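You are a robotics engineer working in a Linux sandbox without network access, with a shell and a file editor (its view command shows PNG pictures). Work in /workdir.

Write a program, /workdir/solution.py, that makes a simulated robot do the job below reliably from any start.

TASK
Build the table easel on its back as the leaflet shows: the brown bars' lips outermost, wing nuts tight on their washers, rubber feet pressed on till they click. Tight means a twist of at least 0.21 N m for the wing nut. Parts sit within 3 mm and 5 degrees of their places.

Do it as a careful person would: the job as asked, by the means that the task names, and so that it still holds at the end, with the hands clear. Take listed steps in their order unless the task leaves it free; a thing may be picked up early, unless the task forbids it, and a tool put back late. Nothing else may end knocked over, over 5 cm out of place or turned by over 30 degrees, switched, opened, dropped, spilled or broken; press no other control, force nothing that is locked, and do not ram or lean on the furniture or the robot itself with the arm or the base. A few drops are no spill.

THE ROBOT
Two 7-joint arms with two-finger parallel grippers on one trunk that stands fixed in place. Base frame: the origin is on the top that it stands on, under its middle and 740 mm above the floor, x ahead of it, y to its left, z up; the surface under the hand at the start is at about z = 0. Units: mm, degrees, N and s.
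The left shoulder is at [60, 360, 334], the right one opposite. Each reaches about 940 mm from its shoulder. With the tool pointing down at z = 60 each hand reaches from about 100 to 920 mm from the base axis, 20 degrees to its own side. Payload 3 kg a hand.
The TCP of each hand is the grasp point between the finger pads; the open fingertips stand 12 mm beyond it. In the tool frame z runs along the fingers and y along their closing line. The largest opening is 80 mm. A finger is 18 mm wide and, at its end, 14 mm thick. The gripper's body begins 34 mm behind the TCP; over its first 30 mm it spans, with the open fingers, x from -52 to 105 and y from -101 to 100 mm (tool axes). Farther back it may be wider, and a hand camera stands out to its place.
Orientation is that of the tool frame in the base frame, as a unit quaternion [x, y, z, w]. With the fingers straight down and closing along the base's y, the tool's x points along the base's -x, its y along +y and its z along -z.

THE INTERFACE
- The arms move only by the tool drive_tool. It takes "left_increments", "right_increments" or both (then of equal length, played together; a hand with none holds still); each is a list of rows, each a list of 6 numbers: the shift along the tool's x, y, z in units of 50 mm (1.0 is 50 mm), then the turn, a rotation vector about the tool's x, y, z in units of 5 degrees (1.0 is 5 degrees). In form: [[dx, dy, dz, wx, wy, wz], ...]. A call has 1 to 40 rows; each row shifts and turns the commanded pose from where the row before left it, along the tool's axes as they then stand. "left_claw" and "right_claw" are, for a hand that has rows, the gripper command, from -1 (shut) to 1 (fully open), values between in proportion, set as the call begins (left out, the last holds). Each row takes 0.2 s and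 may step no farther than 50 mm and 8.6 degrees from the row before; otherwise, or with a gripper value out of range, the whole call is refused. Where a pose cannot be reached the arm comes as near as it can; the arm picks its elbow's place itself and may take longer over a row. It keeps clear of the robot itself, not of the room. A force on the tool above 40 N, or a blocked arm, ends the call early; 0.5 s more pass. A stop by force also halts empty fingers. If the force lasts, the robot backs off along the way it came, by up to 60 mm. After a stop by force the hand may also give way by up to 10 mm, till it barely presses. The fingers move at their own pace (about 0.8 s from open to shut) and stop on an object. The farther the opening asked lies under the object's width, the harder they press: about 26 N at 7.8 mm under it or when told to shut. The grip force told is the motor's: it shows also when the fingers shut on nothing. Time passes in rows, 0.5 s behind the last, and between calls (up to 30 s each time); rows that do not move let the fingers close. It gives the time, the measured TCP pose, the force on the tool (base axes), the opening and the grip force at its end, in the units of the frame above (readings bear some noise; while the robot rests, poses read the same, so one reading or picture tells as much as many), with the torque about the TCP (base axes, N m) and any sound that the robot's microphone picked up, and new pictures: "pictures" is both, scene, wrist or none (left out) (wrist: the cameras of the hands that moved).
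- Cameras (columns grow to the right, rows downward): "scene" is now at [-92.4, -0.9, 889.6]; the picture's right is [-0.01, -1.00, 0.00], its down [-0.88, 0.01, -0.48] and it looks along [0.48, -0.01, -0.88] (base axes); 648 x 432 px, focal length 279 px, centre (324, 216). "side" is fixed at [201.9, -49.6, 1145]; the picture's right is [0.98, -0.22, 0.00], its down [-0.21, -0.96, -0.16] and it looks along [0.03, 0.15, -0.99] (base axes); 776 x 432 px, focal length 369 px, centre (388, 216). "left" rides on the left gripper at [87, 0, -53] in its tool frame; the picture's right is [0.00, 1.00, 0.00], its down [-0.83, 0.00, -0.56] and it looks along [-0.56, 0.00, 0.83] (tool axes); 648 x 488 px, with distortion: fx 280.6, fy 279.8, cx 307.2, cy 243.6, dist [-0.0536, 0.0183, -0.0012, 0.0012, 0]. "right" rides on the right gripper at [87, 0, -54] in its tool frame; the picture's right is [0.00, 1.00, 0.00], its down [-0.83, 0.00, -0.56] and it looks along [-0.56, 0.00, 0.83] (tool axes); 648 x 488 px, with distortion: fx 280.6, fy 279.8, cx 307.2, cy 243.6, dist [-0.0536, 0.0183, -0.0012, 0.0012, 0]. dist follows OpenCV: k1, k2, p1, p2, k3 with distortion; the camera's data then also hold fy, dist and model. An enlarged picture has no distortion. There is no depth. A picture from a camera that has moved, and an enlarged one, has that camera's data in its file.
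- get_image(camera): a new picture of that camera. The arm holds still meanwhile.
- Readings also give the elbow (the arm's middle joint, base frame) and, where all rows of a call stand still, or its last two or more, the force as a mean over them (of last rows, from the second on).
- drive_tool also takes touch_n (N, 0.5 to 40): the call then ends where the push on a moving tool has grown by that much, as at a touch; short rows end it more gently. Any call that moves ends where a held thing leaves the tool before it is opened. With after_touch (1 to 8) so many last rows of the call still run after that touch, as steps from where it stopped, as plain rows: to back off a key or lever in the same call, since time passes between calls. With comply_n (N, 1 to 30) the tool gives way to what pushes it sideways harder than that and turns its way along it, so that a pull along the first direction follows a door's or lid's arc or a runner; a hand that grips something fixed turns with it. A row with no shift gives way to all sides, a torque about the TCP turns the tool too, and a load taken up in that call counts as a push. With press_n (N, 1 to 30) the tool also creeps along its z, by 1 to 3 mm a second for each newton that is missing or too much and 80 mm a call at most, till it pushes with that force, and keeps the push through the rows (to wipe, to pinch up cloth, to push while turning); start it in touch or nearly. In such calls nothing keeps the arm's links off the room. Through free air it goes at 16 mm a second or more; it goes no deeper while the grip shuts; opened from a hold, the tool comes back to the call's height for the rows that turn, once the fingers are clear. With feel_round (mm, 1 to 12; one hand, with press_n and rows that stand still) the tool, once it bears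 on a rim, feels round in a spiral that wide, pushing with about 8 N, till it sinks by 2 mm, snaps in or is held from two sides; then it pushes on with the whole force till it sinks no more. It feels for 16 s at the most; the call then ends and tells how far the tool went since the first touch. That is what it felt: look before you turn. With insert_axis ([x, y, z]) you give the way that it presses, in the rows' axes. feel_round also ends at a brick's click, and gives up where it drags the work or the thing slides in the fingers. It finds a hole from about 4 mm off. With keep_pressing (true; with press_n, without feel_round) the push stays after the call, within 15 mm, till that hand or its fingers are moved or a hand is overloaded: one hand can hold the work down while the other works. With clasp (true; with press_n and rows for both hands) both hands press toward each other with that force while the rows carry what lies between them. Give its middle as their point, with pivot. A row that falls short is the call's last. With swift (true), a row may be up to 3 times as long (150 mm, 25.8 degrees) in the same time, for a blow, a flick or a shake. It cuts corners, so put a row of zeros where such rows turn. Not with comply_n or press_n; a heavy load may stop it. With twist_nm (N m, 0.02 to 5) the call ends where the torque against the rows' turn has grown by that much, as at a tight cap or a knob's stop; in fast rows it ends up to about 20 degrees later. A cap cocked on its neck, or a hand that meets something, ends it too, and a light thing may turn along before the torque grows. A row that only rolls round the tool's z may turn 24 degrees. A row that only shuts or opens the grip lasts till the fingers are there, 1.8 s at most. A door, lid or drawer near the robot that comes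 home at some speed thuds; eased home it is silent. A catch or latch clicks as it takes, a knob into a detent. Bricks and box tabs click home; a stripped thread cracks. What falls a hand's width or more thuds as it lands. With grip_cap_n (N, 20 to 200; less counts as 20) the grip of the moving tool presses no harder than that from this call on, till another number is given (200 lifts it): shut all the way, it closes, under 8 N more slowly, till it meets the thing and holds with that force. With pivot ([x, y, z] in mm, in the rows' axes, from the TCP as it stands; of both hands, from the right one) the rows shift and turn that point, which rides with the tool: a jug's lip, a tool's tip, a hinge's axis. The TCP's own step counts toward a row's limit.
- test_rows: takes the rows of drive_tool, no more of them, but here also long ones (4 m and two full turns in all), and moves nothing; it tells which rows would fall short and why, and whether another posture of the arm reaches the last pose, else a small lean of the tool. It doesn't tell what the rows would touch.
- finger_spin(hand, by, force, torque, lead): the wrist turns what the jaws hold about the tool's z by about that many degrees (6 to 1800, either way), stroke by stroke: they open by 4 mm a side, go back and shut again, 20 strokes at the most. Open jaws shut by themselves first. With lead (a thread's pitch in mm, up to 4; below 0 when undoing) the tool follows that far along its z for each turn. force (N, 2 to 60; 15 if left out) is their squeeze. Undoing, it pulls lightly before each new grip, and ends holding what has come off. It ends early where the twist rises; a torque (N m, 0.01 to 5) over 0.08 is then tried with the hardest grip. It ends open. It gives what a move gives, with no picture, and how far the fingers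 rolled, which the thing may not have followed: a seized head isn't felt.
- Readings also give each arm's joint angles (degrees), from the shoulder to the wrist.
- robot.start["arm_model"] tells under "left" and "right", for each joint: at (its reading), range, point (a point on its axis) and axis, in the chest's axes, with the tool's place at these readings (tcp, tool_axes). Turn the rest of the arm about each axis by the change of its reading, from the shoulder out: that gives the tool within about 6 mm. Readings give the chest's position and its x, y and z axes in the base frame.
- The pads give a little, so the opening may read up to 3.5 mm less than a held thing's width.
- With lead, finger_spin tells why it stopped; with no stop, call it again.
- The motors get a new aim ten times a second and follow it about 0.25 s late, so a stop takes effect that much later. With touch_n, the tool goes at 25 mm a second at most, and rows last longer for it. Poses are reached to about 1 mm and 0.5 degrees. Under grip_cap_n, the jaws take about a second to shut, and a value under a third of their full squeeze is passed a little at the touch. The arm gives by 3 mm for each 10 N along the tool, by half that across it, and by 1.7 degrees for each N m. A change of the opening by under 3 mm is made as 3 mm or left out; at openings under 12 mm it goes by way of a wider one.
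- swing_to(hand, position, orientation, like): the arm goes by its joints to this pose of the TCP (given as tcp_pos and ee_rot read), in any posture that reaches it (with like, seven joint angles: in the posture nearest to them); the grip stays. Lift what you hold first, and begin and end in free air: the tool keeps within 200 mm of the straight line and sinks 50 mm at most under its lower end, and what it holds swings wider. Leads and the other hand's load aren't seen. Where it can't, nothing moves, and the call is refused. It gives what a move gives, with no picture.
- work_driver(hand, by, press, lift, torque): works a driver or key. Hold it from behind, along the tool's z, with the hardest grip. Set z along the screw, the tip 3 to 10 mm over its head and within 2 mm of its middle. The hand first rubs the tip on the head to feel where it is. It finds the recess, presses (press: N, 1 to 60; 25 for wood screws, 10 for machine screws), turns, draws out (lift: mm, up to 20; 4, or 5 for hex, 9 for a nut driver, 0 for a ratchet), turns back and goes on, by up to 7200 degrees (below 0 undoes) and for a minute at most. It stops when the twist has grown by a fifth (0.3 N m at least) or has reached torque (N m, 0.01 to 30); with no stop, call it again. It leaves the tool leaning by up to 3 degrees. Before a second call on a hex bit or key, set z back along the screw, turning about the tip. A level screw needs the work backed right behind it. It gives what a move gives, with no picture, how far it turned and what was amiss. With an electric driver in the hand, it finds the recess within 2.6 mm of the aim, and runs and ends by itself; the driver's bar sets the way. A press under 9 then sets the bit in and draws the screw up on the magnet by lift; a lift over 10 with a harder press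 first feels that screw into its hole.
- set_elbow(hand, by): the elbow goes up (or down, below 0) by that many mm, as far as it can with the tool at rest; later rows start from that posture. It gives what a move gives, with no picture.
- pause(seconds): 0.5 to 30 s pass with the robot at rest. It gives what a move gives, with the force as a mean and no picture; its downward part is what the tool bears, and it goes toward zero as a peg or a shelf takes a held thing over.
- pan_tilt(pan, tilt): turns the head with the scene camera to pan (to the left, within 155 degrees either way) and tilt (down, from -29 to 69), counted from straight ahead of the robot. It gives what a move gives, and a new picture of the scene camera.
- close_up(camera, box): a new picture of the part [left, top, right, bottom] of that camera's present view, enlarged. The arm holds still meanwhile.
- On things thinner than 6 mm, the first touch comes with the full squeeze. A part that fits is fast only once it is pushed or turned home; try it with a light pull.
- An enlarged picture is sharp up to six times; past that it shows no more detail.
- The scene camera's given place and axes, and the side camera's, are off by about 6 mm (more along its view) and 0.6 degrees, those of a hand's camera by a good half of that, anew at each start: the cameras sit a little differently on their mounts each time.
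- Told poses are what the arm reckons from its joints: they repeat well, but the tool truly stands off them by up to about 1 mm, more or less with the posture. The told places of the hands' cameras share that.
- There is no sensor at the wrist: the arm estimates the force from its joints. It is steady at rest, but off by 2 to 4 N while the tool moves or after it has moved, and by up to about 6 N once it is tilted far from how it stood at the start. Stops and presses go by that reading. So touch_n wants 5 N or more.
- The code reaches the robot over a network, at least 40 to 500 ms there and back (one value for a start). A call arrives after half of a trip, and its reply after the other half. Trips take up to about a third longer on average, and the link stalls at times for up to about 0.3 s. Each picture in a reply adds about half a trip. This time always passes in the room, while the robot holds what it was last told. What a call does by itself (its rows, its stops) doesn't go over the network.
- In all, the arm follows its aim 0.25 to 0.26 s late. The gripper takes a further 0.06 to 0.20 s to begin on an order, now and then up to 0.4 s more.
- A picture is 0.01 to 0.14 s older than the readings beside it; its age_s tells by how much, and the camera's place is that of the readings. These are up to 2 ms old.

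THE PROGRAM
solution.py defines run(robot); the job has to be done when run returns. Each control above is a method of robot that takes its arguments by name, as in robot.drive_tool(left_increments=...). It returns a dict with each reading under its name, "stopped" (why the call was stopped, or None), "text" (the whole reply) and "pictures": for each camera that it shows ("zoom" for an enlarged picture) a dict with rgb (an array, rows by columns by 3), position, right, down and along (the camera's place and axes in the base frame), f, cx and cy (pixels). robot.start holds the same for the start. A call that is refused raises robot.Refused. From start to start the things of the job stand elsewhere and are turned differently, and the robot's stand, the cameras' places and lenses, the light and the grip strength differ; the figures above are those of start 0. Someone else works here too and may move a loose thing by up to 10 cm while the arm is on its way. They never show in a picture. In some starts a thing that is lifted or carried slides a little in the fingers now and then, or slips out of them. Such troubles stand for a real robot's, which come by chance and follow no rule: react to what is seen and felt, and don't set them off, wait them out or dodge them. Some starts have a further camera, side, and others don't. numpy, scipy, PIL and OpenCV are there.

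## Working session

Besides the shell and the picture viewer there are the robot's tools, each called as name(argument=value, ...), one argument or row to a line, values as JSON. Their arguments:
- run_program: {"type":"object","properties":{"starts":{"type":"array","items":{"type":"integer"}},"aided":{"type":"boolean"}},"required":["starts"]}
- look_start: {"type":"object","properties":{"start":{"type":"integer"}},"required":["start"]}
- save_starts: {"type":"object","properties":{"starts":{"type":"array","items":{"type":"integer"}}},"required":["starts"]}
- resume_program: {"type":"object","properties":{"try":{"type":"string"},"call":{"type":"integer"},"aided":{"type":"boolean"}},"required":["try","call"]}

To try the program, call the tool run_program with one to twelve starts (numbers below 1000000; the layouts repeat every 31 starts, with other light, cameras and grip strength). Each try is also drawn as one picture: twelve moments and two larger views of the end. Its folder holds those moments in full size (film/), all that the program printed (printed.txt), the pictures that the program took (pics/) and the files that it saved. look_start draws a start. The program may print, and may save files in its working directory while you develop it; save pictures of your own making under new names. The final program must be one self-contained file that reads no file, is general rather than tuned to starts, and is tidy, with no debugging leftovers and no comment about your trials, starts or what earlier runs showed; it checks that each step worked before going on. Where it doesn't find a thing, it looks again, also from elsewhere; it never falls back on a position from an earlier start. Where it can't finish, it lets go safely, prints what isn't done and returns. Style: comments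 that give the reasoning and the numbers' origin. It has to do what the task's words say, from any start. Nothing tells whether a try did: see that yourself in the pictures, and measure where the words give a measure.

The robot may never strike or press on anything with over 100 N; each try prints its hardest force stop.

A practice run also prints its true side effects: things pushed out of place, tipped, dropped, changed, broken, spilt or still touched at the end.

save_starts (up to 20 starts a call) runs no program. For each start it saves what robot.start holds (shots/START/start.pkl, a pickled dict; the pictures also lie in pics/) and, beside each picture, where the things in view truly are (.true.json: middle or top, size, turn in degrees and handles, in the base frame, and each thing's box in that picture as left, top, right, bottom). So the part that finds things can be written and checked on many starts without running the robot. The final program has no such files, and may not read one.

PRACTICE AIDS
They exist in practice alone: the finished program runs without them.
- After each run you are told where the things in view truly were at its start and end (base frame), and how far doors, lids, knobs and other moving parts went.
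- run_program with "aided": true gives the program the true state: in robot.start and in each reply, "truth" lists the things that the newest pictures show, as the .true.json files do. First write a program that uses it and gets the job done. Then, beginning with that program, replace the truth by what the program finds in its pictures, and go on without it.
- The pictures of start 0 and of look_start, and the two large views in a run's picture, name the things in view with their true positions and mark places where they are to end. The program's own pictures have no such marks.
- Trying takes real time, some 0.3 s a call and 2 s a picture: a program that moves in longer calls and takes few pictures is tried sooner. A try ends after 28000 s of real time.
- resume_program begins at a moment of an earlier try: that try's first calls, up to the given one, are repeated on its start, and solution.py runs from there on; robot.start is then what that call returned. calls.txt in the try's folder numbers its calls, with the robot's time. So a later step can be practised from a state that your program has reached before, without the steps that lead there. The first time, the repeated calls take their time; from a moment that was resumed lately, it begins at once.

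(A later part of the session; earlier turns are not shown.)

```bash
cd /workdir && cat src/a_base.py src/b_arm.py src/c_shapes.py
```

```text
import itertools
from collections import namedtuple
from functools import lru_cache

import cv2
import numpy as np
from scipy import ndimage
from scipy.optimize import least_squares
from scipy.spatial import ConvexHull
from scipy.spatial.transform import Rotation

HANDS = ("left", "right")
OTHER = {"left": "right", "right": "left"}


class Trouble(Exception):
    """A step did not work; the caller tries another way or gives up."""


# ---------------------------------------------------------------- poses
# A pose is a 4 x 4 matrix; lengths are in mm and angles in degrees.

def shift(x=0.0, y=0.0, z=0.0):
    T = np.eye(4)
    T[:3, 3] = x, y, z
    return T


def turn(axis, angle):
    i, j = {"x": (1, 2), "y": (2, 0), "z": (0, 1)}[axis]
    c, s = np.cos(np.radians(angle)), np.sin(np.radians(angle))
    T = np.eye(4)
    T[i, i], T[i, j], T[j, i], T[j, j] = c, -s, s, c
    return T


def twist(v):
    """The pose for a shift v[:3] and a rotation vector v[3:]."""
    T = shift(*v[:3])
    T[:3, :3] = Rotation.from_rotvec(v[3:], degrees=True).as_matrix()
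    return T


def untwist(T):
    return np.r_[T[:3, 3], Rotation.from_matrix(T[:3, :3]).as_rotvec(degrees=True)]


def inv(T):
    out = np.eye(4)
    out[:3, :3] = T[:3, :3].T
    out[:3, 3] = -T[:3, :3].T @ T[:3, 3]
    return out


def carry(T, points):
    return np.asarray(points, float) @ T[:3, :3].T + T[:3, 3]


def flat(x, y, z=0.0, yaw=0.0):
    return shift(x, y, z) @ turn("z", yaw)


def heading(v):
    return np.degrees(np.arctan2(v[1], v[0]))


def wrap(angle):
    return (angle + 180) % 360 - 180


def norm(v):
    return np.linalg.norm(v, axis=-1)


def down(point, yaw, tilt=0.0):
    """Tool pose with the fingers down and the camera's side toward yaw; tilt raises that side."""
    return flat(*point, yaw) @ turn("x", 180) @ turn("y", tilt)


def raised(T, by):
    return shift(z=by) @ T


def at_least(T, z):
    return raised(T, max(0, z - T[2, 3]))


def lean(T):
    """How far T's z axis is from upright."""
    return np.degrees(np.arccos(np.clip(T[2, 2], -1, 1)))


def between(A, B, step, angle):
    """Poses on the straight way from A to B, B included, no farther apart than step and angle."""
    way, spin = B[:3, 3] - A[:3, 3], untwist(inv(A) @ B)[3:]
    count = max(1, int(np.ceil(max(norm(way) / step, norm(spin) / angle) - 1e-6)))
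    shares = np.arange(1, count + 1)[:, None] / count
    poses = np.tile(A, (count, 1, 1))
    poses[:, :3, :3] = A[:3, :3] @ Rotation.from_rotvec(shares * spin, degrees=True).as_matrix()
    poses[:, :3, 3] += shares * way
    return list(poses)


# ---------------------------------------------------------------- the arms
# Link lengths and joint ranges are those of robot.start["arm_model"], put in Denavit-Hartenberg
# form (a, d, alpha). A joint reading r stands for the angle SIGN * r + ZERO.

SHOULDER = {"left": np.array([60.0, 360, 334]), "right": np.array([60.0, -360, 334])}
SIGN = {"left": np.array([-1, 1, -1, -1, -1, -1, -1]), "right": np.array([1, 1, 1, -1, 1, -1, 1])}
ZERO = np.array([0, 0, 0, 0, 0, 180, 45])
LINKS = np.array([turn("x", alpha) @ shift(a, 0, d) for a, d, alpha in [
    (0, 0, 0), (0, 0, -90), (0, 316, 90), (82.5, 0, 90), (-82.5, 384, -90), (0, 0, 90), (88, 0, 90)]])
TOOL = shift(z=207) @ turn("z", 135)
RANGE = np.array([[-164, 164], [-99, 99], [-164, 164], [-174, -6], [-164, 164], [1, 213], [-164, 164]])

# Balls (x, y, z, radius) that fill the seven links and the hand, each in its own frame.
BALLS = [
    [(0, -70, 0, 58), (0, -30, 0, 60), (0, 0, -70, 60), (0, 0, -120, 60), (0, 0, -170, 60)],
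    [(0, 0, 30, 60), (0, 0, 70, 58), (0, -70, 0, 58), (0, -120, 0, 58), (0, -170, 0, 58)],
    [(0, 0, -60, 55), (0, 0, -100, 60), (80, 55, 0, 55), (80, 20, 0, 55)],
    [(0, 0, 20, 55), (0, 0, 55, 55), (-80, 95, 0, 58), (-80, 60, 0, 55)],
    [(0, 0, -260, 56), (0, 0, -220, 55), (0, 50, -180, 42), (0, 80, -130, 30), (0, 88, -80, 30), (0, 35, 0, 50), (0, 78, 0, 50)],
    [(0, 0, 5, 50), (86, 35, 0, 47), (86, -10, 0, 47)],
    [(0, 0, 70, 46), (35, 35, 82, 30), (55, 55, 84, 25)],
    [(0, y, z, 24) for y in (-80, -48, -16, 16, 48, 80) for z in (-54, -86)]
    + [(88, 0, -63, 21), (55, 0, -80, 14), (-40, 0, -62, 23)],
]
BALL_LINK = np.array([i for i, link in enumerate(BALLS) for _ in link])
BALL_AT = np.array([ball for link in BALLS for ball in link], float)
# What never moves: the two arms' plinths and the camera mast between them with its clamp.
FIXED = np.array(
    [(60 + x, side + y, z, r) for side in (360, -360)
     for x, y, z, r in [(0, 0, 35, 74), (0, 0, 95, 68), (-60, 45, 20, 60), (-60, -45, 20, 60), (-70, 0, 65, 62)]]
    + [(0, 0, 25, 48), (0, 0, 70, 42), (40, 0, 110, 30), (-5, 0, 115, 36), (-70, 0, 120, 38)]
    + [(-10 - 0.25 * rise, 0, 150 + rise, 26) for rise in range(0, 760, 38)], float)


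def link_frames(hand, q):
    """Frames of the seven links and of the tool for the postures q: (n, 8, 4, 4)."""
    q = np.radians(np.atleast_2d(q))
    joints = np.zeros(q.shape + (4, 4))
    joints[..., 0, 0] = joints[..., 1, 1] = np.cos(q)
    joints[..., 1, 0] = np.sin(q)
    joints[..., 0, 1] = -joints[..., 1, 0]
    joints[..., 2, 2] = joints[..., 3, 3] = 1
    steps, frames = LINKS @ joints, np.empty((len(q), 8, 4, 4))
    T = shift(*SHOULDER[hand])
    for i in range(7):
        T = frames[:, i] = T @ steps[:, i]
    frames[:, 7] = T @ TOOL
    return frames


def solve_arm(hand, T):
    """All postures that reach T, in closed form for every third degree of the last joint.

    The last joint fixes the wrist centre, whose distance from the shoulder gives the elbow's bend;
    the forearm lies square to the sixth axis (two ways), and the shoulder follows (two ways).
    """
    def dot(a, b):
        return (a * b).sum(-1, keepdims=True)

    x7, y7, z7, centre = (T @ inv(TOOL))[:3].T
    q7 = np.radians(np.repeat(np.arange(-162, 163, 3.0), 4))[:, None]
    wrist_way = np.resize([1, 1, -1, -1], len(q7))[:, None]
    shoulder_way = np.resize([1, -1], len(q7))[:, None]
    x6, z6 = np.cos(q7) * x7 - np.sin(q7) * y7, np.sin(q7) * x7 + np.cos(q7) * y7
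    reach = centre - 88 * x6 - SHOULDER[hand]
    upper, fore, offset = 316, 384, 82.5
    a, b = upper * fore - offset ** 2, offset * (upper + fore)
    with np.errstate(invalid="ignore", divide="ignore"):
        spare = dot(reach, reach) - upper ** 2 - fore ** 2 - 2 * offset ** 2
        q4 = -np.arccos(spare / 2 / np.hypot(a, b)) - np.arctan2(b, a)
        s, c = np.sin(q4), np.cos(q4)
        across, along = upper * s + offset * c - offset, upper * c - offset * s + fore
        u, v = dot(x6, reach), -dot(z7, reach)
        q6 = np.arctan2(u, v) + wrist_way * np.arccos(along / np.hypot(u, v))
        z5, x5 = np.sin(q6) * x6 - np.cos(q6) * z7, np.cos(q6) * x6 + np.sin(q6) * z7
        x4 = (reach - along * z5) / across
        q5 = np.arctan2(dot(x4, z6), dot(x4, x5))
        z3, x3 = s * x4 + c * z5, c * x4 - s * z5
        q2 = shoulder_way * np.arccos(z3[:, 2:])
        q1 = np.arctan2(shoulder_way * z3[:, 1:2], shoulder_way * z3[:, :1])
        x2 = np.c_[np.cos(q2) * np.cos(q1), np.cos(q2) * np.sin(q1), -np.sin(q2)]
        q3 = np.arctan2(dot(x3, np.c_[-np.sin(q1), np.cos(q1), 0 * q1]), dot(x3, x2))
        q = np.degrees(np.c_[q1, q2, q3, q4, q5, q6, q7])
        q[:, 5] = (q[:, 5] + 70) % 360 - 70
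    return q[((q >= RANGE[:, 0]) & (q <= RANGE[:, 1])).all(1)]


def glide(hand, q, poses):
    """The postures that rows through these poses lead to: the arm moves its joints the least it can."""
    path = [np.array(q, float)]
    frames = link_frames(hand, q)[0]
    for A, B in zip([frames[7]] + list(poses), poses):
        for T in between(A, B, 30, 8):
            axes, arms = frames[:7, :3, 2], frames[7, :3, 3] - frames[:7, :3, 3]
            J = np.r_[np.cross(axes, arms).T / 200, axes.T]     # 200 mm weigh as much as a radian
            R = T[:3, :3] @ frames[7, :3, :3].T
            miss = np.r_[(T[:3, 3] - frames[7, :3, 3]) / 200, (R - R.T)[[2, 0, 1], [1, 2, 0]] / 2]
            step = np.degrees(J.T @ np.linalg.solve(J @ J.T + 1e-6 * np.eye(6), miss))
            # Near a singular posture the joints would race; such a path counts as out of range.
            path.append(path[-1] + step if abs(step).max() < 30 else RANGE[:, 1] + 1.0)
            if ((path[-1] < RANGE[:, 0]) | (path[-1] > RANGE[:, 1])).any():
            frames = link_frames(hand, path[-1])[0]


def awkwardness(q):
    """0 for a plain elbow-up posture; grows with twisted links and near the joints' ends."""
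    room = np.minimum(q - RANGE[:, 0], RANGE[:, 1] - q)
    wanted = np.array([20, 12, 20, 8, 20, 15, 15])
    return (6 * (np.maximum(0, 1 - room / wanted) ** 2).sum(-1)
            + (q[..., 2] / 50) ** 2 + (q[..., 4] / 70) ** 2 + (q[..., 0] / 130) ** 2)


def arm_balls(frames):
    """The centres (n, m, 3) of an arm's balls."""
    F = frames[:, BALL_LINK]
    return (F[..., :3, :3] @ BALL_AT[:, :3, None])[..., 0] + F[..., :3, 3]


def gap(a, ra, b, rb):
    """Least distance between two sets of balls, for each posture."""
    squares = (a * a).sum(-1)[..., None] + (b * b).sum(-1)[..., None, :] - 2 * a @ np.swapaxes(b, -1, -2)
    return (np.sqrt(np.maximum(squares, 0)) - ra[:, None] - rb).min((-2, -1))


# ---------------------------------------------------------------- the parts
# Sizes are those of the kit, measured in the hand cameras' pictures. Every part has z up and its
# origin on its underside, midway between its holes.

class Shape:
    """A part as convex solids, with points along the edges that a camera can find.

    solids: (corners, ink); rings: (pose, radius, ink within), rims that face along the pose's z.
    """

    def __init__(self, solids, rings=()):
        self.solids = [np.array(corners, float) for corners, _ in solids]
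        self.colour = solids[0][1]
        self.corners = np.vstack(self.solids)
        self.middle = (self.corners.min(0) + self.corners.max(0)) / 2
        self.radius = norm(self.corners - self.middle).max()
        self.faces, rows = [], []
        for index, corners in enumerate(self.solids):
            hull = ConvexHull(corners)
            self.faces.append(np.unique(hull.equations.round(5), axis=0))
            normal = hull.equations[:, :3]
            for i, j in [(i, j) for i, near in enumerate(hull.neighbors) for j in near if i < j]:
                if normal[i] @ normal[j] < 0.9999:
                    a, b = corners[np.intersect1d(hull.simplices[i], hull.simplices[j])]
                    count = int(min(norm(b - a) / 2, 5) + norm(b - a) / 12 + 0.6)
                    lower, upper = sorted((normal[i], normal[j]), key=lambda face: face[2])
                    rows += [(a + (b - a) * (k + 0.5) / count, (b - a) / norm(b - a), upper, lower,
                              index, solids[index][1]) for k in range(count)]
        for (T, radius, ink), angle in itertools.product(rings, range(0, 360, 15)):
            out, along, up = (T @ turn("z", angle))[:3, :3].T
            rows.append((T[:3, 3] + radius * out, along, up, -out, -1, ink))
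        self.point, self.along, self.face_a, self.face_b, self.solid, self.ink = map(np.array, zip(*rows))
        self.brim = (self.face_a[:, 2] > 0.99) & (abs(self.face_b[:, 2]) < 0.01) & (self.ink == "warm")

    def at(self, T):
        return [carry(T, solid) for solid in self.solids]

    def resting(self, T=np.eye(4)):
        """The pose in which the part, turned by T, rests on z = 0 with its middle over the origin."""
        return shift(*-carry(T, self.middle)[:2], -carry(T, self.corners)[:, 2].min()) @ T


def block(x0, x1, y0, y1, z0, z1):
    return list(itertools.product((x0, x1), (y0, y1), (z0, z1)))


def lathe(profile, T=np.eye(4), sides=24):
    """Corners of a round solid about T's z axis; profile lists (radius, height)."""
    angles = np.arange(sides) * 2 * np.pi / sides
    return carry(T, [(r * np.cos(a), r * np.sin(a), z) for r, z in profile for a in angles])


FRAME_TOP, PLY = 14.0, 12.0                 # thickness of the frame, and of the sticks and bars
STUD_TOP, DOWEL_TOP = 50.0, 22.0
BAR_TOP = FRAME_TOP + 2 * PLY
DOWELS = np.array([(-87.5, 0), (87.5, 0)])  # the frame's x runs from the long cross bar to the short one
STUDS = np.array([(-87.5, 75), (-87.5, -75), (87.5, 37), (87.5, -37)])
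LEG_SPAN = norm(STUDS[2] - STUDS[0])
PEG_ROOT, PEG_TIP = -LEG_SPAN / 2 - 55, -LEG_SPAN / 2 - 69
WASHER_THICK, NUT_BOSS, FOOT_LONG = 1.6, 8.0, 20.0
BOARD_TOP, PERCH_TOP = 9.0, 17.0
PERCHES = np.array([(x, -48, PERCH_TOP) for x in (-78, -26, 26, 78)])       # where the washers lie on the board
STUD_PROFILE = [(3, 39), (3, STUD_TOP - 1.3), (2, STUD_TOP)]


def drilled(solids, span):
    return Shape(solids, [(shift(side * span / 2, 0, PLY), 3.55, "hole") for side in (1, -1)])


def lipped(half, span, lip_half, lip_top):
    """A brown bar; its pale lip stands along the edge at +y."""
    return drilled([(block(-half, half, -12, 12, 0, PLY), "warm"),
                    (block(-lip_half, lip_half, 4, 12, PLY, lip_top), "pale")], span)


def wing(side):
    outline = [(5, 1.6), (11, 4), (16.1, 10.3), (15.2, 16), (13.6, 17.7), (9.2, 17.7), (4.7, 8)]
    return [(side * x, y, z) for x, z in outline for y in (-1.5, 1.5)]


SHAPES = {
    "frame": Shape(
        [(block(-99.5, -75.5, -90, 90, 0, FRAME_TOP), "warm"), (block(75.5, 99.5, -52, 52, 0, FRAME_TOP), "warm"),
         (block(-75.5, 75.5, -11, 11, 0, FRAME_TOP), "warm")]
        + [(lathe([(3, FRAME_TOP), (3, DOWEL_TOP)], shift(*d), 12), "hole") for d in DOWELS]
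        + [(lathe(STUD_PROFILE, shift(*s), 12), "steel") for s in STUDS]),
    "mast": drilled([(block(-102.5, 162.5, -10, 10, 0, PLY) + block(177.5, 177.5, -5, 5, 0, PLY)[:4], "warm")], 175),
    "leg": drilled([(block(PEG_ROOT, LEG_SPAN / 2 + 18, -9, 9, 0, PLY), "warm"),
                    (lathe([(5, PEG_TIP), (5, PEG_ROOT)], shift(z=PLY / 2) @ turn("y", 90), 16), "warm")], LEG_SPAN),
    "ledge": lipped(92, 150, 45, 32),
    "bar": lipped(54, 74, 12, 24),
    # A washer's flank mirrors what it lies on, so only its top face shows.
    "washer": Shape([(lathe([(9, WASHER_THICK - 0.05), (9, WASHER_THICK)]), "steel")], [(shift(z=WASHER_THICK), 3.3, "rim")]),
    "nut": Shape([(lathe([(6.9, 0), (5.6, NUT_BOSS)]), "warm"), (wing(1), "warm"), (wing(-1), "warm")],
                 [(shift(z=NUT_BOSS), 3.15, "rim")]),
    "foot": Shape([(lathe([(8, 0), (9, FOOT_LONG - 2), (7.7, FOOT_LONG)]), "black")]),     # its mouth is at z = 0
    "board": Shape([(block(-100, 100, -70, 70, 0, BOARD_TOP), "board")]),
    "stud": Shape([(lathe(STUD_PROFILE, sides=16), "steel")], [(shift(z=STUD_TOP), 2, "rim")]),
}
WOOD = ("frame", "mast", "leg", "ledge", "bar")
# The ways in which a loose part can lie, the plain one first.
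RESTS = {kind: [SHAPES[kind].resting(T) for T in turns] for kind, turns in {
    **dict.fromkeys(WOOD + ("board",), [np.eye(4)]),
    "nut": [np.eye(4), turn("x", 114), turn("y", 47)],
    "foot": [np.eye(4), turn("y", 87), turn("y", 180)]}.items()}
RESTS["washer"] = [np.eye(4)]
TENT = np.array(block(0, 193, -210, 210, 0, 0)[::2] + [(96.5, y, 265) for y in (-210, 210)])    # a leaflet, stood up


def hand_solids(opening):
    """The pads, the fingers' shanks and the hand's body in the tool frame, a little oversize."""
    solids = [block(-20, 20, -102, 102, -100, -33)]
    for side in (1, -1):
        inner = opening / 2 - 0.4
        pad = block(-9.6, 9.6, inner, inner + 15, -7.5, 12.5)
        shank = block(-9.6, 9.6, inner + 6, inner + 15.5, -7, -6) + block(-11.5, 11.5, inner + 10, inner + 27, -36, -22)
        solids += [np.array(pad) * (1, side, 1), np.array(shank) * (1, side, 1)]
    return [np.array(solid, float) for solid in solids]
```

```bash
cd /workdir && cat src/d_view.py
```

```text
# ---------------------------------------------------------------- pictures

def ramp(value, low, high):
    return np.clip((value - low) / (high - low), 0, 1)


def disc(radius):
    return cv2.getStructuringElement(cv2.MORPH_ELLIPSE, (2 * int(radius) + 1,) * 2)


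def stencil(shape, outlines, grow=0):
    """A mask with the hull of each set of (row, column) points filled in."""
    mask = np.zeros(shape, np.uint8)
    for points in outlines:
        hull = cv2.convexHull((np.clip(points[:, ::-1], -1e4, 1e4) * 8).round().astype(np.int32))
        cv2.fillConvexPoly(mask, hull, 1, shift=3)
    return cv2.dilate(mask, disc(grow)) if grow else mask


def sample(image, pixels):
    grid = np.asarray(pixels, np.float32).reshape(len(pixels), -1, 2)
    found = cv2.remap(np.asarray(image, np.float32), grid, None, cv2.INTER_LINEAR, borderMode=cv2.BORDER_REPLICATE)
    return found.reshape(np.shape(pixels)[:-1] + image.shape[2:])


def tints(rgb):
    """Red and blue against green, as logarithms, so that shade does not change them."""
    log = np.log(rgb + 8.0)
    return log[..., 0] - log[..., 1], log[..., 2] - log[..., 1], log[..., 1]


def mat_colour(rgb):
    """The tints of the green mat in this camera: the yardstick for its colour cast."""
    red, blue, light = tints(cv2.blur(rgb, (5, 5)).astype(np.float32))
    green = (red + blue < -0.15) & (red < -0.04) & (blue < 0.03)
    if green.mean() < 0.03:
        return None
    return np.array([np.median(tint[green]) for tint in (red, blue, light)])


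MOUNT = shift(86.65, 0, -53) @ turn("y", -34.18) @ turn("z", 90)       # where a hand's camera is told to sit


class View:
    """An enlarged picture from a hand's camera, with the camera's pose and the hand that hides part of it."""

    def __init__(self, picture, tcp, opening, mount, mat):
        self.rgb = picture["rgb"][..., :3].astype(np.float32)
        self.size = np.array(self.rgb.shape[1::-1])
        # The camera's data count from a pixel's corner, OpenCV from its middle.
        self.f, self.centre = picture["f"], np.array([picture["cx"], picture["cy"]]) - 0.5
        # The camera's axes are given in more digits than the tool's; its place strays from the tool's by 1 mm.
        self.tool = shift(*tcp)
        axes = np.c_[picture["right"], picture["down"], picture["along"]]
        self.tool[:3, :3] = Rotation.from_matrix(axes @ MOUNT[:3, :3].T).as_matrix()
        self.T, self.opening, self.mat = self.tool @ mount, opening, mat
        self.hand = [carry(self.tool, solid) for solid in hand_solids(opening)]
        self.inked = lru_cache(None)(lambda name: self.ink(cv2.GaussianBlur(self.rgb, (0, 0), 0.8), name))

    def project(self, points):
        p = carry(inv(self.T), points)
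        return p[..., :2] / np.maximum(p[..., 2:], 1) * self.f + self.centre

    def ground(self, pixels, z):
        """Where the rays through these pixels meet the level z."""
        slope = (np.asarray(pixels, float) - self.centre) / self.f
        rays = np.concatenate([slope, np.ones_like(slope[..., :1])], -1) @ self.T[:3, :3].T
        return self.T[:3, 3] + rays * (z - self.T[2, 3]) / np.minimum(rays[..., 2:], -1e-3)

    def inside(self, pixels, margin=2):
        return ((pixels >= margin) & (pixels <= self.size - 1 - margin)).all(-1)

    def ink(self, rgb, name):
        """How surely (0 to 1) each colour is of this kind, judged against the mat's."""
        red, blue, light = (tint - base for tint, base in zip(tints(rgb), self.mat))
        warmth = red - blue
        if name == "warm":      # wood and brass have far more red than blue
            return ramp(warmth, 0.25, 0.45)
        if name == "mat":
            return ramp(-red, -0.2, -0.1) * ramp(-abs(blue), -0.25, -0.15)
        if name == "board":
            return ramp(-warmth, 0.2, 0.35)
        if name == "black":
            return ramp(red, 0.06, 0.16) * ramp(-abs(warmth - 0.05), -0.32, -0.2) * ramp(-light, 0.1, 0.35)
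        return ramp(red, 0.02, 0.12) * ramp(-abs(warmth), -0.32, -0.2) * ramp(light, -0.1, 0.15)

    def paint(self, solids, grow=0):
        """The mask of these convex solids (corners in the base frame)."""
        return stencil(self.size[::-1], [self.project(corners)[:, ::-1] for corners in solids], grow)


def hidden(eye, points, faces):
    """Which points lie behind or within the convex solid with these faces, as seen from eye."""
    at_eye = faces[:, :3] @ eye + faces[:, 3]
    rate = (points - eye) @ faces[:, :3].T
    with np.errstate(divide="ignore", invalid="ignore"):
        crossing = -at_eye / rate
    enters = np.where(rate < 0, crossing, 0).max(1)
    leaves = np.where(rate > 0, crossing, 1).min(1)
    return np.minimum(leaves, 1) > enters


def find_edges(view, shape, T, reach, hiders=()):
    """Look across each visible edge of the shape at T, up to reach mm either way.

    Gives the shape's points, the pixels where their edges were found, the edges' normals in the
    picture, the mm for each pixel there, and a weight from 0 to 1 for each find.
    """
    eye = carry(inv(T), view.T[:3, 3])
    sight = eye - shape.point
    front_a, front_b = (sight * shape.face_a).sum(1) > 0, (sight * shape.face_b).sum(1) > 0
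    ring = shape.solid < 0
    # Besides the outline, a flat top shows against its own flanks, which get less light.
    crease = shape.brim & front_a & front_b
    keep = np.flatnonzero(np.where(ring, front_a, front_a != front_b) | crease)
    points = carry(T, shape.point[keep])
    pixels = view.project(points)
    scale = carry(inv(view.T), points)[:, 2] / view.f
    seen = view.inside(pixels, 4) & (scale > 0)
    for index, faces in enumerate(shape.faces):
        own = (shape.solid[keep] == index) | (ring[keep] & (index == 0))
        seen &= own | ~hidden(eye, shape.point[keep], faces + (0, 0, 0, -0.15))
    for corners in view.hand + list(hiders):
        seen &= ~hidden(view.T[:3, 3], points, ConvexHull(corners).equations)
    keep, points, pixels, scale = keep[seen], points[seen], pixels[seen], scale[seen]
    if len(keep) < 3:
        return shape.point[:0], pixels[:0], pixels[:0], scale[:0], scale[:0]
    along = view.project(points + 0.1 * shape.along[keep] @ T[:3, :3].T) - pixels
    along /= norm(along)[:, None] + 1e-9
    normal = along[:, ::-1] * (1, -1)
    level = (ring | shape.brim)[keep]
    outward = np.where(level[:, None], shape.face_b[keep], shape.face_a[keep] + shape.face_b[keep])
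    outward = view.project(points + 0.1 * outward @ T[:3, :3].T) - pixels
    normal *= np.sign((normal * outward).sum(1) + 1e-12)[:, None]

    stride = np.maximum(reach / scale / 12, 0.6)[:, None]
    steps = np.arange(-15, 16)
    lines = pixels[:, None] + (steps * stride)[..., None] * normal[:, None]
    profile = sum(sample(view.rgb, lines + k * (stride * along)[:, None]) for k in (-1.2, 0, 1.2)) / 3
    before, after = profile[:, :-6], profile[:, 6:]
    contrast = norm(profile[:, 4:-2] - profile[:, 2:-4]) / (norm(profile[:, 3:-3]) + 60)
    # The part's own colour should end at its edge; a hole is darker than what surrounds it.
    darker = np.log((before.sum(-1) + 30) / (after.sum(-1) + 30))
    right_way = np.full(contrast.shape, 0.5)
    for ink in set(shape.ink[keep]) - {"rim"}:
        rows = shape.ink[keep] == ink
        if ink == "hole":
            right_way[rows] = ramp(np.where(ring[keep][rows, None], darker[rows], -darker[rows]), 0, 0.3)
        elif ink == "pale":
            right_way[rows] = view.ink(before[rows], "warm") * np.maximum(ramp(darker[rows], 0, 0.3), 1 - view.ink(after[rows], "warm"))
        else:
            own = view.ink(before[rows], ink)
            ends = np.maximum(own - view.ink(after[rows], ink), 0) * ~crease[keep][rows, None]
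            right_way[rows] = np.maximum(ends, own * ramp(darker[rows], 0, 0.4) * shape.brim[keep][rows, None])
    distance = abs(steps[3:-3]) * stride * scale[:, None] / np.maximum(reach, 1.5 * scale[:, None])
    merit = np.sqrt(contrast) * (0.1 + right_way) * np.exp(-distance ** 2 / 2) * (distance <= 1.01)
    rows = np.arange(len(keep))
    best = np.clip(merit.argmax(1), 1, merit.shape[1] - 2)
    for _ in range(2):
        best = np.clip(best - 1 + contrast[rows[:, None], best[:, None] + (-1, 0, 1)].argmax(1), 1, merit.shape[1] - 2)
    low, mid, high = (contrast[rows, best + k] for k in (-1, 0, 1))
    offset = steps[3:-3][best] + np.clip((high - low) / np.maximum(2 * (2 * mid - low - high), 1e-6), -0.5, 0.5)
    weight = ramp(mid, 0.015, 0.06) * (0.1 + 0.9 * ramp(right_way[rows, best], 0, 0.5))
    return shape.point[keep], pixels + offset[:, None] * stride * normal, normal, scale, weight


ON_TABLE = np.array([30, 30, 0, 0, 0, 30.0])


def fit(view, shape, T, give=ON_TABLE, reaches=(5, 3, 1.5, 0.8), hiders=(), axes=np.eye(3)):
    """Move the shape from T till its edges lie on the picture's.

    give: how far it may be off along and about the axes (mm, degrees; 0 holds it).
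    Gives the pose, and the share of its visible edges that were found in place.
    """
    start, change, support = T, np.zeros(6), 0.0
    pivot = shift(*T[:3, 3])
    pivot[:3, :3] = axes

    def moved(v):
        return pivot @ twist(v) @ inv(pivot) @ start

    for reach in reaches:
        points, found, normal, scale, weight = find_edges(view, shape, T, reach, hiders)
        if len(points) < 8:
            return T, 0.0

        def miss(v):
            return ((view.project(carry(moved(v), points)) - found) * normal).sum(1) * scale

        error = miss(change)
        slope = np.stack([(miss(change + 0.01 * unit) - error) / 0.01 * size if size else 0 * error
                          for unit, size in zip(np.eye(6), give)], 1)
        now = np.divide(change, give, out=np.zeros(6), where=np.array(give) > 0)
        step = np.zeros(6)
        for width in (1.0, 0.6, 0.4, 0.4):
            # Neighbouring edge points err alike, so each counts as uncertain by 0.4 mm.
            trust = weight / (1 + ((error + slope @ step) / np.maximum(width * reach / 2, scale / 2)) ** 2) ** 2 / 0.4 ** 2
            step = -np.linalg.solve((slope.T * trust) @ slope + np.eye(6), (slope.T * trust) @ error + now)
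        change = change + step * give
        T = moved(change)
        support = float(np.mean(ramp(weight, 0, 0.6) * (abs(error + slope @ step) < np.maximum(0.6, 1.1 * scale))))
    return T, support



# Straight edges of the pad at +y that its camera sees, as (one end, other end, way out of the pad), with
# y counted from the gripping face: two borders with the finger's white shell, and the pad's two ends.
PAD_EDGES = np.array([[(8.6, 9.65, 9), (9, 9.5, -4), (0, 1, 0)], [(7, 8.1, -5.7), (-7, 8.1, -5.7), (0, 1, 0)],
                      [(7.9, 2, 10.67), (7.9, 6.5, 10.67), (0, 0, 1)], [(-8.8, 2, -5.17), (-8.8, 6, -5.25), (0, 0, -1)]])


def seat_camera(views):
    """How a hand's camera truly sits, from pictures of its own pads; and the share of their edges found."""
    def edges(view):
        lines = PAD_EDGES + np.outer((1, 1, 0), (0, view.opening / 2, 0))
        a, b, out = np.concatenate([lines, lines * (1, -1, 1)]).repeat(8, 0).transpose(1, 0, 2)
        points = a + (b - a) * np.resize(np.linspace(0, 1, 8), len(a))[:, None]
        return [carry(inv(MOUNT), p) for p in (points, points + 0.01 * (b - a), points + out)]

    def pixels(view, points):
        return points[..., :2] / points[..., 2:] * view.f + view.centre

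    # First the shift that has dark within the edges and light beyond them.
    ticks = np.arange(-9, 9.1, 0.75)
    trials = np.array(list(itertools.product(ticks, ticks, 2 * ticks)))
    points, _, out = (p[::2] - trials[:, None] for p in edges(views[0]))
    light = np.log(views[0].rgb.sum(-1) + 30)
    step = sample(light, pixels(views[0], out)) - sample(light, pixels(views[0], 2 * points - out))
    change = np.r_[trials[np.minimum(step, 0.6).mean(1).argmax()], 0, 0, 0]
    for reach in (2, 1.2, 0.8):
        finds, weights = [], []
        for view in views:
            points = edges(view)
            at, along, out = (pixels(view, carry(inv(twist(change)), p)) for p in points)
            normal = (along - at)[:, ::-1] * (1, -1) / norm(along - at)[:, None]
            normal *= np.sign((normal * (out - at)).sum(1))[:, None]
            scale = points[0][:, 2:] / view.f
            steps = np.linspace(-reach, reach, 25) / scale
            profile = sample(view.rgb, at[:, None] + steps[..., None] * normal[:, None]).sum(-1)
            rise = ndimage.gaussian_filter1d(profile, 1.2, order=1, mode="nearest")
            peak = np.maximum(rise - 0.6 * rise.max(1, keepdims=True), 1e-9)
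            found = at + ((peak * steps).sum(1) / peak.sum(1))[:, None] * normal
            finds.append((view, points[0], found, normal * scale))
            weights.append(ramp(rise.max(1) * 12 / reach, 20, 60) * view.inside(at, 5))

        def misses(v):
            return np.array([((pixels(view, carry(inv(twist(v)), points)) - found) * normal).sum(1)
                             for view, points, found, normal in finds])

        # The camera may be off by several mm but only 0.25 degrees; an edge point is sure to 0.25 mm.
        change = least_squares(lambda v: np.r_[(misses(v) * weights).ravel() / 0.25, v / (9, 9, 9, 0.25, 0.25, 0.25)],
                               change, loss="soft_l1").x
    return MOUNT @ twist(change), float(np.mean((abs(misses(change)) < 0.25) & (np.array(weights) > 0.3)))


def slide(image, inside, beside):
    """Where the mask inside best covers the image's ink while the mask beside stays off it: score, cell."""
    kernel = inside / max(inside.sum(), 1) - beside / max(beside.sum(), 1)
    scores = cv2.matchTemplate(image.astype(np.float32), kernel.astype(np.float32), cv2.TM_CCORR)
    return scores.max(), np.array(np.unravel_index(scores.argmax(), scores.shape))


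def spot(view, solids, ink, poses, reach):
    """Slide the outline of these solids, in each pose, up to reach mm over the table. Gives (score, pose)."""
    corners = np.vstack(solids)
    level = carry(poses[0], corners)[:, 2].mean()
    shadows = np.array([view.ground(view.project(carry(T, corners)), level)[:, :2] for T in poses])
    low, high = shadows.min((0, 1)), shadows.max((0, 1))
    cell = max((high - low).max() / 80, reach / 100)
    size, spare = ((high - low) / cell).astype(int) + 10, int(reach / cell)
    grid = np.dstack([*np.indices(size + 2 * spare) - 5 - spare, np.zeros(size + 2 * spare)]) * cell + (*low, level)
    pixels = view.project(grid)
    width = max(1, round(np.median(norm(pixels[1:] - pixels[:-1]))))
    image = sample(cv2.blur(view.inked(ink), (min(width, 15),) * 2), pixels)
    image[~view.inside(pixels) | (sample(view.paint(view.hand), pixels) > 0)] = 0.4
    found = []
    for T, shadow in zip(poses, shadows):
        inside = stencil(size, np.split((shadow - low) / cell + 5, np.cumsum([len(s) for s in solids])[:-1]))
        score, at = slide(image, inside, cv2.dilate(inside, disc(3)) - inside)
        found.append((score, shift(*(at - spare) * cell) @ T))
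    return found


Sighting = namedtuple("Sighting", "score kind T")


def identify(view, kinds, point, reach, extras=()):
    """The part that best explains the picture near point (on what it rests on), over all the ways to lie.

    extras: solids that sit on the frame, in its own axes. The score is 1 for a flawless match.
    """
    best = Sighting(0, None, None)
    for kind in kinds:
        shape, riders = SHAPES[kind], list(extras) * (kind == "frame")
        for rest in RESTS[kind]:
            round_ = kind in ("washer", "foot") and lean(rest) % 180 < 1
            yaws = np.arange(0, 360, 360 if round_ else 3 if shape.radius > 40 else 10)
            found = spot(view, shape.solids + riders, shape.colour, [flat(*point, yaw) @ rest for yaw in yaws], reach)
            scores = np.array([score for score, _ in found])
            # Many parts have nearly the same outline end for end; their edges and holes decide.
            for index in {scores.argmax(), (scores - (abs(wrap(yaws - yaws[scores.argmax()])) < 150)).argmax()}:
                outline, T = found[index]
                if outline > max(0.35, 2 * best.score - 1):
                    size = min(shape.radius / 8, 5)
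                    give = ON_TABLE * (1, 1, 1, 1, 1, not round_)
                    T, support = fit(view, shape, T, give, (size, size * 0.6, size * 0.4, 0.7), [carry(T, s) for s in riders])
                    note("   try", kind, round(lean(rest)), "%.2f %.2f" % (outline, support), level=2)  #DBG
                    best = max(best, Sighting((outline + support) / 2, kind, T), key=lambda s: s.score)
    return best


def clues(view, known):
    """Blobs of a part's colour on the mat or the board, other than these solids: (ink, mask), largest first."""
    masked = view.paint(known, 3) | view.paint(view.hand, 4)
    ground = np.maximum(view.inked("mat"), view.inked("board"))
    found = []
    for ink in ("board", "warm", "black", "steel"):
        mask = cv2.morphologyEx((view.inked(ink) > 0.5) * (1 - masked), cv2.MORPH_OPEN, disc(1))
        labels, _ = ndimage.label(mask, np.ones((3, 3)))
        for index in np.flatnonzero(np.bincount(labels.ravel())[1:] >= 14) + 1:
            blob = (labels == index).astype(np.uint8)
            around = (cv2.dilate(blob, disc(5)) > cv2.dilate(blob, disc(2))) & (masked == 0)
            if around.any() and ground[around].mean() > 0.55:
                found.append((ink, blob))
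    return sorted(found, key=lambda clue: -int(clue[1].sum()))
```

```bash
cd /workdir && cat src/e_space.py src/f_move.py
```

```text
# ---------------------------------------------------------------- free space

MAP_CORNER, MAP_SIZE = np.array([-150, -1100]), np.array([1000, 2200])     # the table, in cells of 1 mm
Plan = namedtuple("Plan", "hand poses q cost")      # q is the posture at the first pose


def skin(x0, x1, y0, y1, z0, z1, step):
    """Points all over a box."""
    ticks = [np.linspace(a, b, int(np.ceil((b - a) / step)) + 1) for a, b in ((x0, x1), (y0, y1), (z0, z1))]
    points = np.stack(np.meshgrid(*ticks), -1).reshape(-1, 3)
    return points[((points == (x0, y0, z0)) | (points == (x1, y1, z1))).any(1)]


@lru_cache(None)
def hand_points(opening):
    """Points on the fingers, the hand's body, the box behind it and the camera, in the tool frame."""
    points = [skin(-20, 20, -102, 102, -90, -33, 11), skin(-53, -20, -26, 26, -80, -44, 12),
              skin(66, 91, -23, 23, -80, -48, 12), skin(91, 105, -23, 23, -85, -66, 12)]
    for side in (1, -1):
        inner = opening / 2
        finger = [skin(-9, 9, inner, inner + 14, -6, 12, 4.7), skin(-10, 10, inner + 8, inner + 20, -21, -13, 8),
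                  skin(-11, 11, inner + 10, inner + 27, -33, -22, 8)]
        points += [part * (1, side, 1) for part in finger]
    return np.vstack(points)


def parked(hand):
    """Where an idle hand waits: high, and out on its own side."""
    side = 1 if hand == "left" else -1
    return down((330, 590 * side, 400), 180 + 40 * side, 20)


@lru_cache(None)
def parked_posture(hand):
    q = solve_arm(hand, parked(hand))
    return q[awkwardness(q).argmin()]


class Space:
    """The room as the arms must respect it: a map of heights for what is low, faces for what is tall.

    Under a map of heights a hand that is clear somewhere is clear all the way up from there, so
    hands come and go straight up and down.
    """

    def __init__(self, heights=None, tall=()):
        self.heights = np.zeros(MAP_SIZE, np.uint8) if heights is None else heights
        self.tall = list(tall)

    def plus(self, solids, margin=1):
        heights = self.heights.copy()
        for corners in solids:
            cells = corners[:, :2] - MAP_CORNER
            low = np.clip(cells.min(0) - margin - 2, 0, MAP_SIZE - 1).astype(int)
            high = np.clip(cells.max(0) + margin + 3, low + 1, MAP_SIZE).astype(int)
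            top = np.uint8(np.clip(np.ceil(corners[:, 2].max()), 0, 255))
            window = heights[low[0]:high[0], low[1]:high[1]]
            np.maximum(window, stencil(window.shape, [cells - low], margin) * top, out=window)
        return Space(heights, self.tall)

    def height(self, points):
        cells = np.clip((points[..., :2] - MAP_CORNER + 0.5).astype(int), 0, MAP_SIZE - 1)
        return self.heights[cells[..., 0], cells[..., 1]]

    def off_tall(self, points):
        """How far, at least, each point is from all tall things."""
        apart = np.full(points.shape[:-1], 1e3)
        for faces in self.tall:
            apart = np.minimum(apart, (points @ faces[:, :3].T + faces[:, 3]).max(-1))
        return apart

    def headroom(self, poses, points, margin=10):
        """For each pose, how high these points of it stand over what is under them; -1000 by a tall thing."""
        poses = np.reshape(poses, (-1, 4, 4))
        placed = points @ poses[:, :3, :3].transpose(0, 2, 1) + poses[:, None, :3, 3]
        room = (placed[..., 2] - self.height(placed)).min(1)
        return np.where(self.off_tall(placed).min(1) > margin, room, -1e3)

    def admits(self, hand, q, beside=None):
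        """Which postures keep the arm off itself, the other arm (in the posture beside) and the room.

        The gaps are those from which on the robot's own guard lets an arm pass.
        """
        q = np.atleast_2d(q)
        balls, radii = arm_balls(link_frames(hand, q)), BALL_AT[:, 3]
        other = arm_balls(link_frames(OTHER[hand], parked_posture(OTHER[hand]) if beside is None else beside))
        root, moving, outer, links = BALL_LINK < 2, BALL_LINK > 1, BALL_LINK > 3, (BALL_LINK > 1) & (BALL_LINK < 7)
        return (((q >= RANGE[:, 0]) & (q <= RANGE[:, 1])).all(1)
                & (gap(balls[:, outer], radii[outer], balls[:, root], radii[root]) > 15)
                & (gap(balls[:, moving], radii[moving], FIXED[:, :3], FIXED[:, 3]) > 12)
                & (gap(balls[:, moving], radii[moving], other, radii) > 38)
                & ((self.off_tall(balls[:, links]) - radii[links]).min(1) > 10)
                & ((balls[:, links, 2] - radii[links] - self.height(balls[:, links])).min(1) > 15))

    def postures(self, hand, T, beside=None):
        """The admitted postures that reach T, plainest first; only the plainest few."""
        q = solve_arm(hand, T)
        cost = awkwardness(q)
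        q = q[cost.argsort()][:(cost < 9).sum()]
        for batch in (q[:6], q[6:30:2], q[30::4]):
            if len(batch) and len(found := batch[self.admits(hand, batch, beside)]):
                return found
        return q[:0]

    def strain(self, hand, T, beside=None):
        q = self.postures(hand, T, beside)
        return awkwardness(q[0]) if len(q) else np.inf

    def plan(self, hand, poses, key=-1, beside=None):
        """A plan for rows through these poses, with the posture chosen at poses[key]; or None."""
        key %= len(poses)
        q = self.postures(hand, poses[key], beside)
        for start in q[np.unique([0, len(q) // 2, len(q) - 1])] if len(q) else ():
            path = np.vstack([glide(hand, start, poses[:key][::-1])[::-1], glide(hand, start, poses[key + 1:])])
            if self.admits(hand, path, beside).all():
                return Plan(hand, list(poses), path[0], awkwardness(path).max())
        return None


# ---------------------------------------------------------------- moving and looking

CRUISE = 15                                 # headroom for a hand and its load on the way


class Slipped(Trouble):
    """The hand has lost what it held."""


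class Link:
    """The robot, with its newest readings."""

    def __init__(self, robot):
        self.robot, self.reading = robot, robot.start
        self.arms = {hand: Arm(self, hand) for hand in HANDS}

    def call(self, control, **arguments):
        self.reading = getattr(self.robot, control)(**arguments)
        return self.reading


class Arm:
    """One arm. Rows go on from the pose last commanded, so that pose is kept here as aim."""

    def __init__(self, link, hand):
        self.link, self.hand = link, hand
        self.aim = self.pose
        self.load = None            # points of what the hand carries, in the tool frame
        self.anchored = False       # whether it holds the easel for the other hand
        self.lens = link.reading["pictures"][hand]
        self.mount = MOUNT          # where its camera sits
        self.mat = None             # the mat's colour in that camera

    @property
    def other(self):
        return self.link.arms[OTHER[self.hand]]

    def read(self, name):
        return np.array(self.link.reading[f"{self.hand}_{name}"], float)

    @property
    def pose(self):
        T = shift(*self.read("tcp_pos"))
        T[:3, :3] = Rotation.from_quat(self.read("ee_rot")).as_matrix()
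        return T

    @property
    def q(self):
        return SIGN[self.hand] * self.read("joint angles") + ZERO

    @property
    def opening(self):
        return float(self.read("opening"))

    def go(self, *poses, step=35, angle=8, opening=None, rest=0, **options):
        """Rows through these poses, then rest rows that stand still. Gives why they ended early, if they did."""
        aims = [self.aim]
        for T in poses:
            aims += between(aims[-1], T, step, angle)
        aims += aims[-1:] * rest
        if opening is not None:
            options[f"{self.hand}_claw"] = opening / 40 - 1
        for first in range(0, len(aims) - 1, 40):
            part = aims[first:first + 41]
            options[f"{self.hand}_increments"] = [
                (untwist(inv(A) @ B) / (50, 50, 50, 5, 5, 5)).tolist() for A, B in zip(part, part[1:])]
            reply = self.link.call("drive_tool", **options)
            self.aim = part[-1]
            if self.judge(reply, part[-1][:3, 3] - part[0][:3, 3]):
                return reply["stopped"]
        return None

    def judge(self, reply, way=None):
        """Keep aim true after a call, and raise Trouble if it ended in a way that wasn't asked for."""
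        why, short = reply["stopped"] or "", "out of reach" in reply["text"]
        if "on the row's line" in why and norm(way) > 0.1:
            way = way / norm(way)
            self.aim = shift(*way * (way @ (self.pose - self.aim)[:3, 3])) @ self.aim
        elif why or short:
            self.aim = self.pose
        if self.load is not None and ("left the tool" in why or self.opening < 1):
            self.load = None
            raise Slipped("a part slipped out of the fingers")
        if short or "blocked" in why or "passed its limit" in why:
            raise Trouble(f"the {self.hand} arm fell short or met something")
        return bool(why)

    def resync(self):
        """In free air the tool keeps within 0.8 mm and 0.4 degrees of its aim; any more is an error of aim."""
        miss = untwist(inv(self.aim) @ self.pose)
        if norm(miss[:3]) > 1.2 or norm(miss[3:]) > 0.6:
            self.aim = self.pose

    def grip(self, opening):
        self.go(rest=1, opening=opening)

    def rise(self, by, **options):
        self.go(raised(self.aim, by), **options)

    def sink(self, T, force=6, step=4):
        """Go to T gently; tells whether a touch ended the move."""
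        return self.go(T, step=step, touch_n=force) is not None

    def swing(self, T, q):
        try:
            reply = self.link.call(
                "swing_to", hand=self.hand, position=T[:3, 3].tolist(),
                orientation=Rotation.from_matrix(T[:3, :3]).as_quat().tolist(), like=((q - ZERO) * SIGN[self.hand]).tolist())
        except self.link.robot.Refused:
            return False
        self.aim = T
        self.judge(reply)
        return True

    def clear(self, space, path, headroom, margin=10):
        """Whether the arm, its hand and its load are clear in all these postures."""
        if not space.admits(self.hand, path, self.other.q).all():
            return False
        poses, points = link_frames(self.hand, path)[:, 7], hand_points(10 * int(np.ceil(self.opening / 10)))
        if self.load is not None:
            points = np.vstack([points, self.load])
            if headroom > 0:
                robot = np.vstack([FIXED, np.c_[arm_balls(link_frames(self.other.hand, self.other.q))[0], BALL_AT[:, 3]]])
                placed = np.array([carry(T, self.load) for T in poses])
                if gap(placed, np.zeros(len(self.load)), robot[:, :3], robot[:, 3]).min() < 3:
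                    return False
        return space.headroom(poses, points, margin).min() > headroom

    def can_follow(self, space, q, plan):
        path = glide(self.hand, q, plan.poses[1:])
        return space.admits(self.hand, path, self.other.q).all() and awkwardness(path).max() < plan.cost + 1

    def by_rows(self, space, plan):
        """Poses for a low way up, across and down to the plan's first pose, if rows can get there."""
        start, goal = self.aim, plan.poses[0]
        arc = link_frames(self.hand, np.linspace(self.q, plan.q, 9)[1:-1])[:, 7]
        line = arc.copy()
        line[:, :3, 3] = np.linspace(start[:3, 3], goal[:3, 3], 9)[1:-1]
        ways = ([[]] if norm(untwist(inv(start) @ goal)[3:]) < 150 else []) + [line, arc]
        for level, way in itertools.product((0, 110, 160, 240, 330, 400), ways):
            across = [at_least(T, level) for T in (*way, goal)]
            up = glide(self.hand, self.q, [at_least(start, level)])
            over = glide(self.hand, up[-1], across)
            if self.clear(space, over, CRUISE) and self.clear(space, up, -99, 0):
                last = glide(self.hand, over[-1], [goal])
                if self.clear(space, last, -99) and self.can_follow(space, last[-1], plan):
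                    poses = [at_least(start, level)] + across + [goal]
                    return [B for A, B in zip([start] + poses, poses) if abs(A - B).max() > 1e-6]
        return None

    def by_swing(self, space, plan):
        """Swing at the lowest level that leaves room for a swing's sag; tells whether it got there."""
        goal = plan.poses[0]
        for level in (150, 220, 330, 400):
            up = glide(self.hand, self.q, [at_least(self.aim, level)])
            last = glide(self.hand, plan.q, [at_least(goal, level)])
            if not (self.clear(space, up, -99, 0) and self.clear(space, last, -99)):
                continue
            over = np.linspace(up[-1], last[-1], 24)
            # Above the leaflets the robot may find its own way round itself.
            if self.clear(space, over, 45, 20) or level == 400:
                if self.aim[2, 3] < level:
                    self.go(at_least(self.aim, level))
                if self.swing(at_least(goal, level), last[-1]):
                    if goal[2, 3] < level:
                        self.go(goal)
                    return True
        return False

    def travel(self, space, plan):
        """Bring the tool to the plan's first pose, in a posture from which the rest of it can follow."""
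        if not self.other.anchored:
            self.other.make_way(space, plan)
        for _ in range(2):
            poses = self.by_rows(space, plan)
            if poses is not None:
                self.go(*poses)
                return self.resync()
            if self.by_swing(space, plan):
                return None
            if not self.other.anchored:
                self.other.park(space)
            self.park(space)
        raise Trouble(f"the {self.hand} arm found no way")

    def park(self, space):
        if norm((self.aim - parked(self.hand))[:3, 3]) < 5:
            return
        plan = Plan(self.hand, [parked(self.hand)], parked_posture(self.hand), 0.5)
        poses = self.by_rows(space, plan)
        if poses is not None:
            self.go(*poses)
        elif not self.by_swing(space, plan):
            self.go(at_least(self.aim, min(400, self.aim[2, 3] + 100)))
            if not self.swing(plan.poses[0], plan.q):
                raise Trouble(f"the {self.hand} arm could not draw back")

    def make_way(self, space, plan):
        """Park, unless this arm is well away from the other's plan."""
        theirs = np.vstack([np.linspace(self.other.q, plan.q, 6), glide(plan.hand, plan.q, plan.poses[1:])])
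        radii = BALL_AT[:, 3]
        if gap(arm_balls(link_frames(plan.hand, theirs)), radii, arm_balls(link_frames(self.hand, self.q)), radii).min() < 170:
            self.park(space)

    def look(self, point=None, radius=None):
        """A picture of the ball of that radius round point, enlarged up to six times; or the whole view."""
        size = np.array(self.lens["rgb"].shape[1::-1])
        half, centre = size[0] / 2, size / 2
        if point is not None:
            x, y, z = carry(inv(self.pose @ self.mount), point)
            z = max(z, 20)
            slope = np.array([x, y]) / z
            # A ball looks larger off the lens's axis, and the lens draws it in by 4 % at 45 degrees.
            half = np.clip(self.lens["f"] * radius / z * np.hypot(1, norm(slope)) * 4 / 3, size[0] / 12, half)
            centre = (self.lens["cx"], self.lens["cy"]) + self.lens["f"] * slope * (1 - 0.04 * min(slope @ slope, 1.5))
        half = half * size / size[0]
        centre = np.clip(centre, half, size - half)
        reply = self.link.call("close_up", camera=self.hand, box=[int(v) for v in np.r_[centre - half, centre + half].round()])
        return View(reply["pictures"]["zoom"], self.read("tcp_pos"), self.opening, self.mount, self.mat)

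    def calibrate(self):
        """Find how the camera sits, from the pads open and nearly shut. Tells whether they were seen well."""
        views = []
        for opening in (80, 24):
            self.go(rest=4, opening=opening)
            views.append(self.look(carry(self.pose, (0, 0, 3)), 45))
        mount, share = seat_camera(views)
        note("calibrate", self.hand, untwist(inv(MOUNT) @ mount), share)  #DBG
        if share > 0.7:
            self.mount = mount
        return share > 0.7
```

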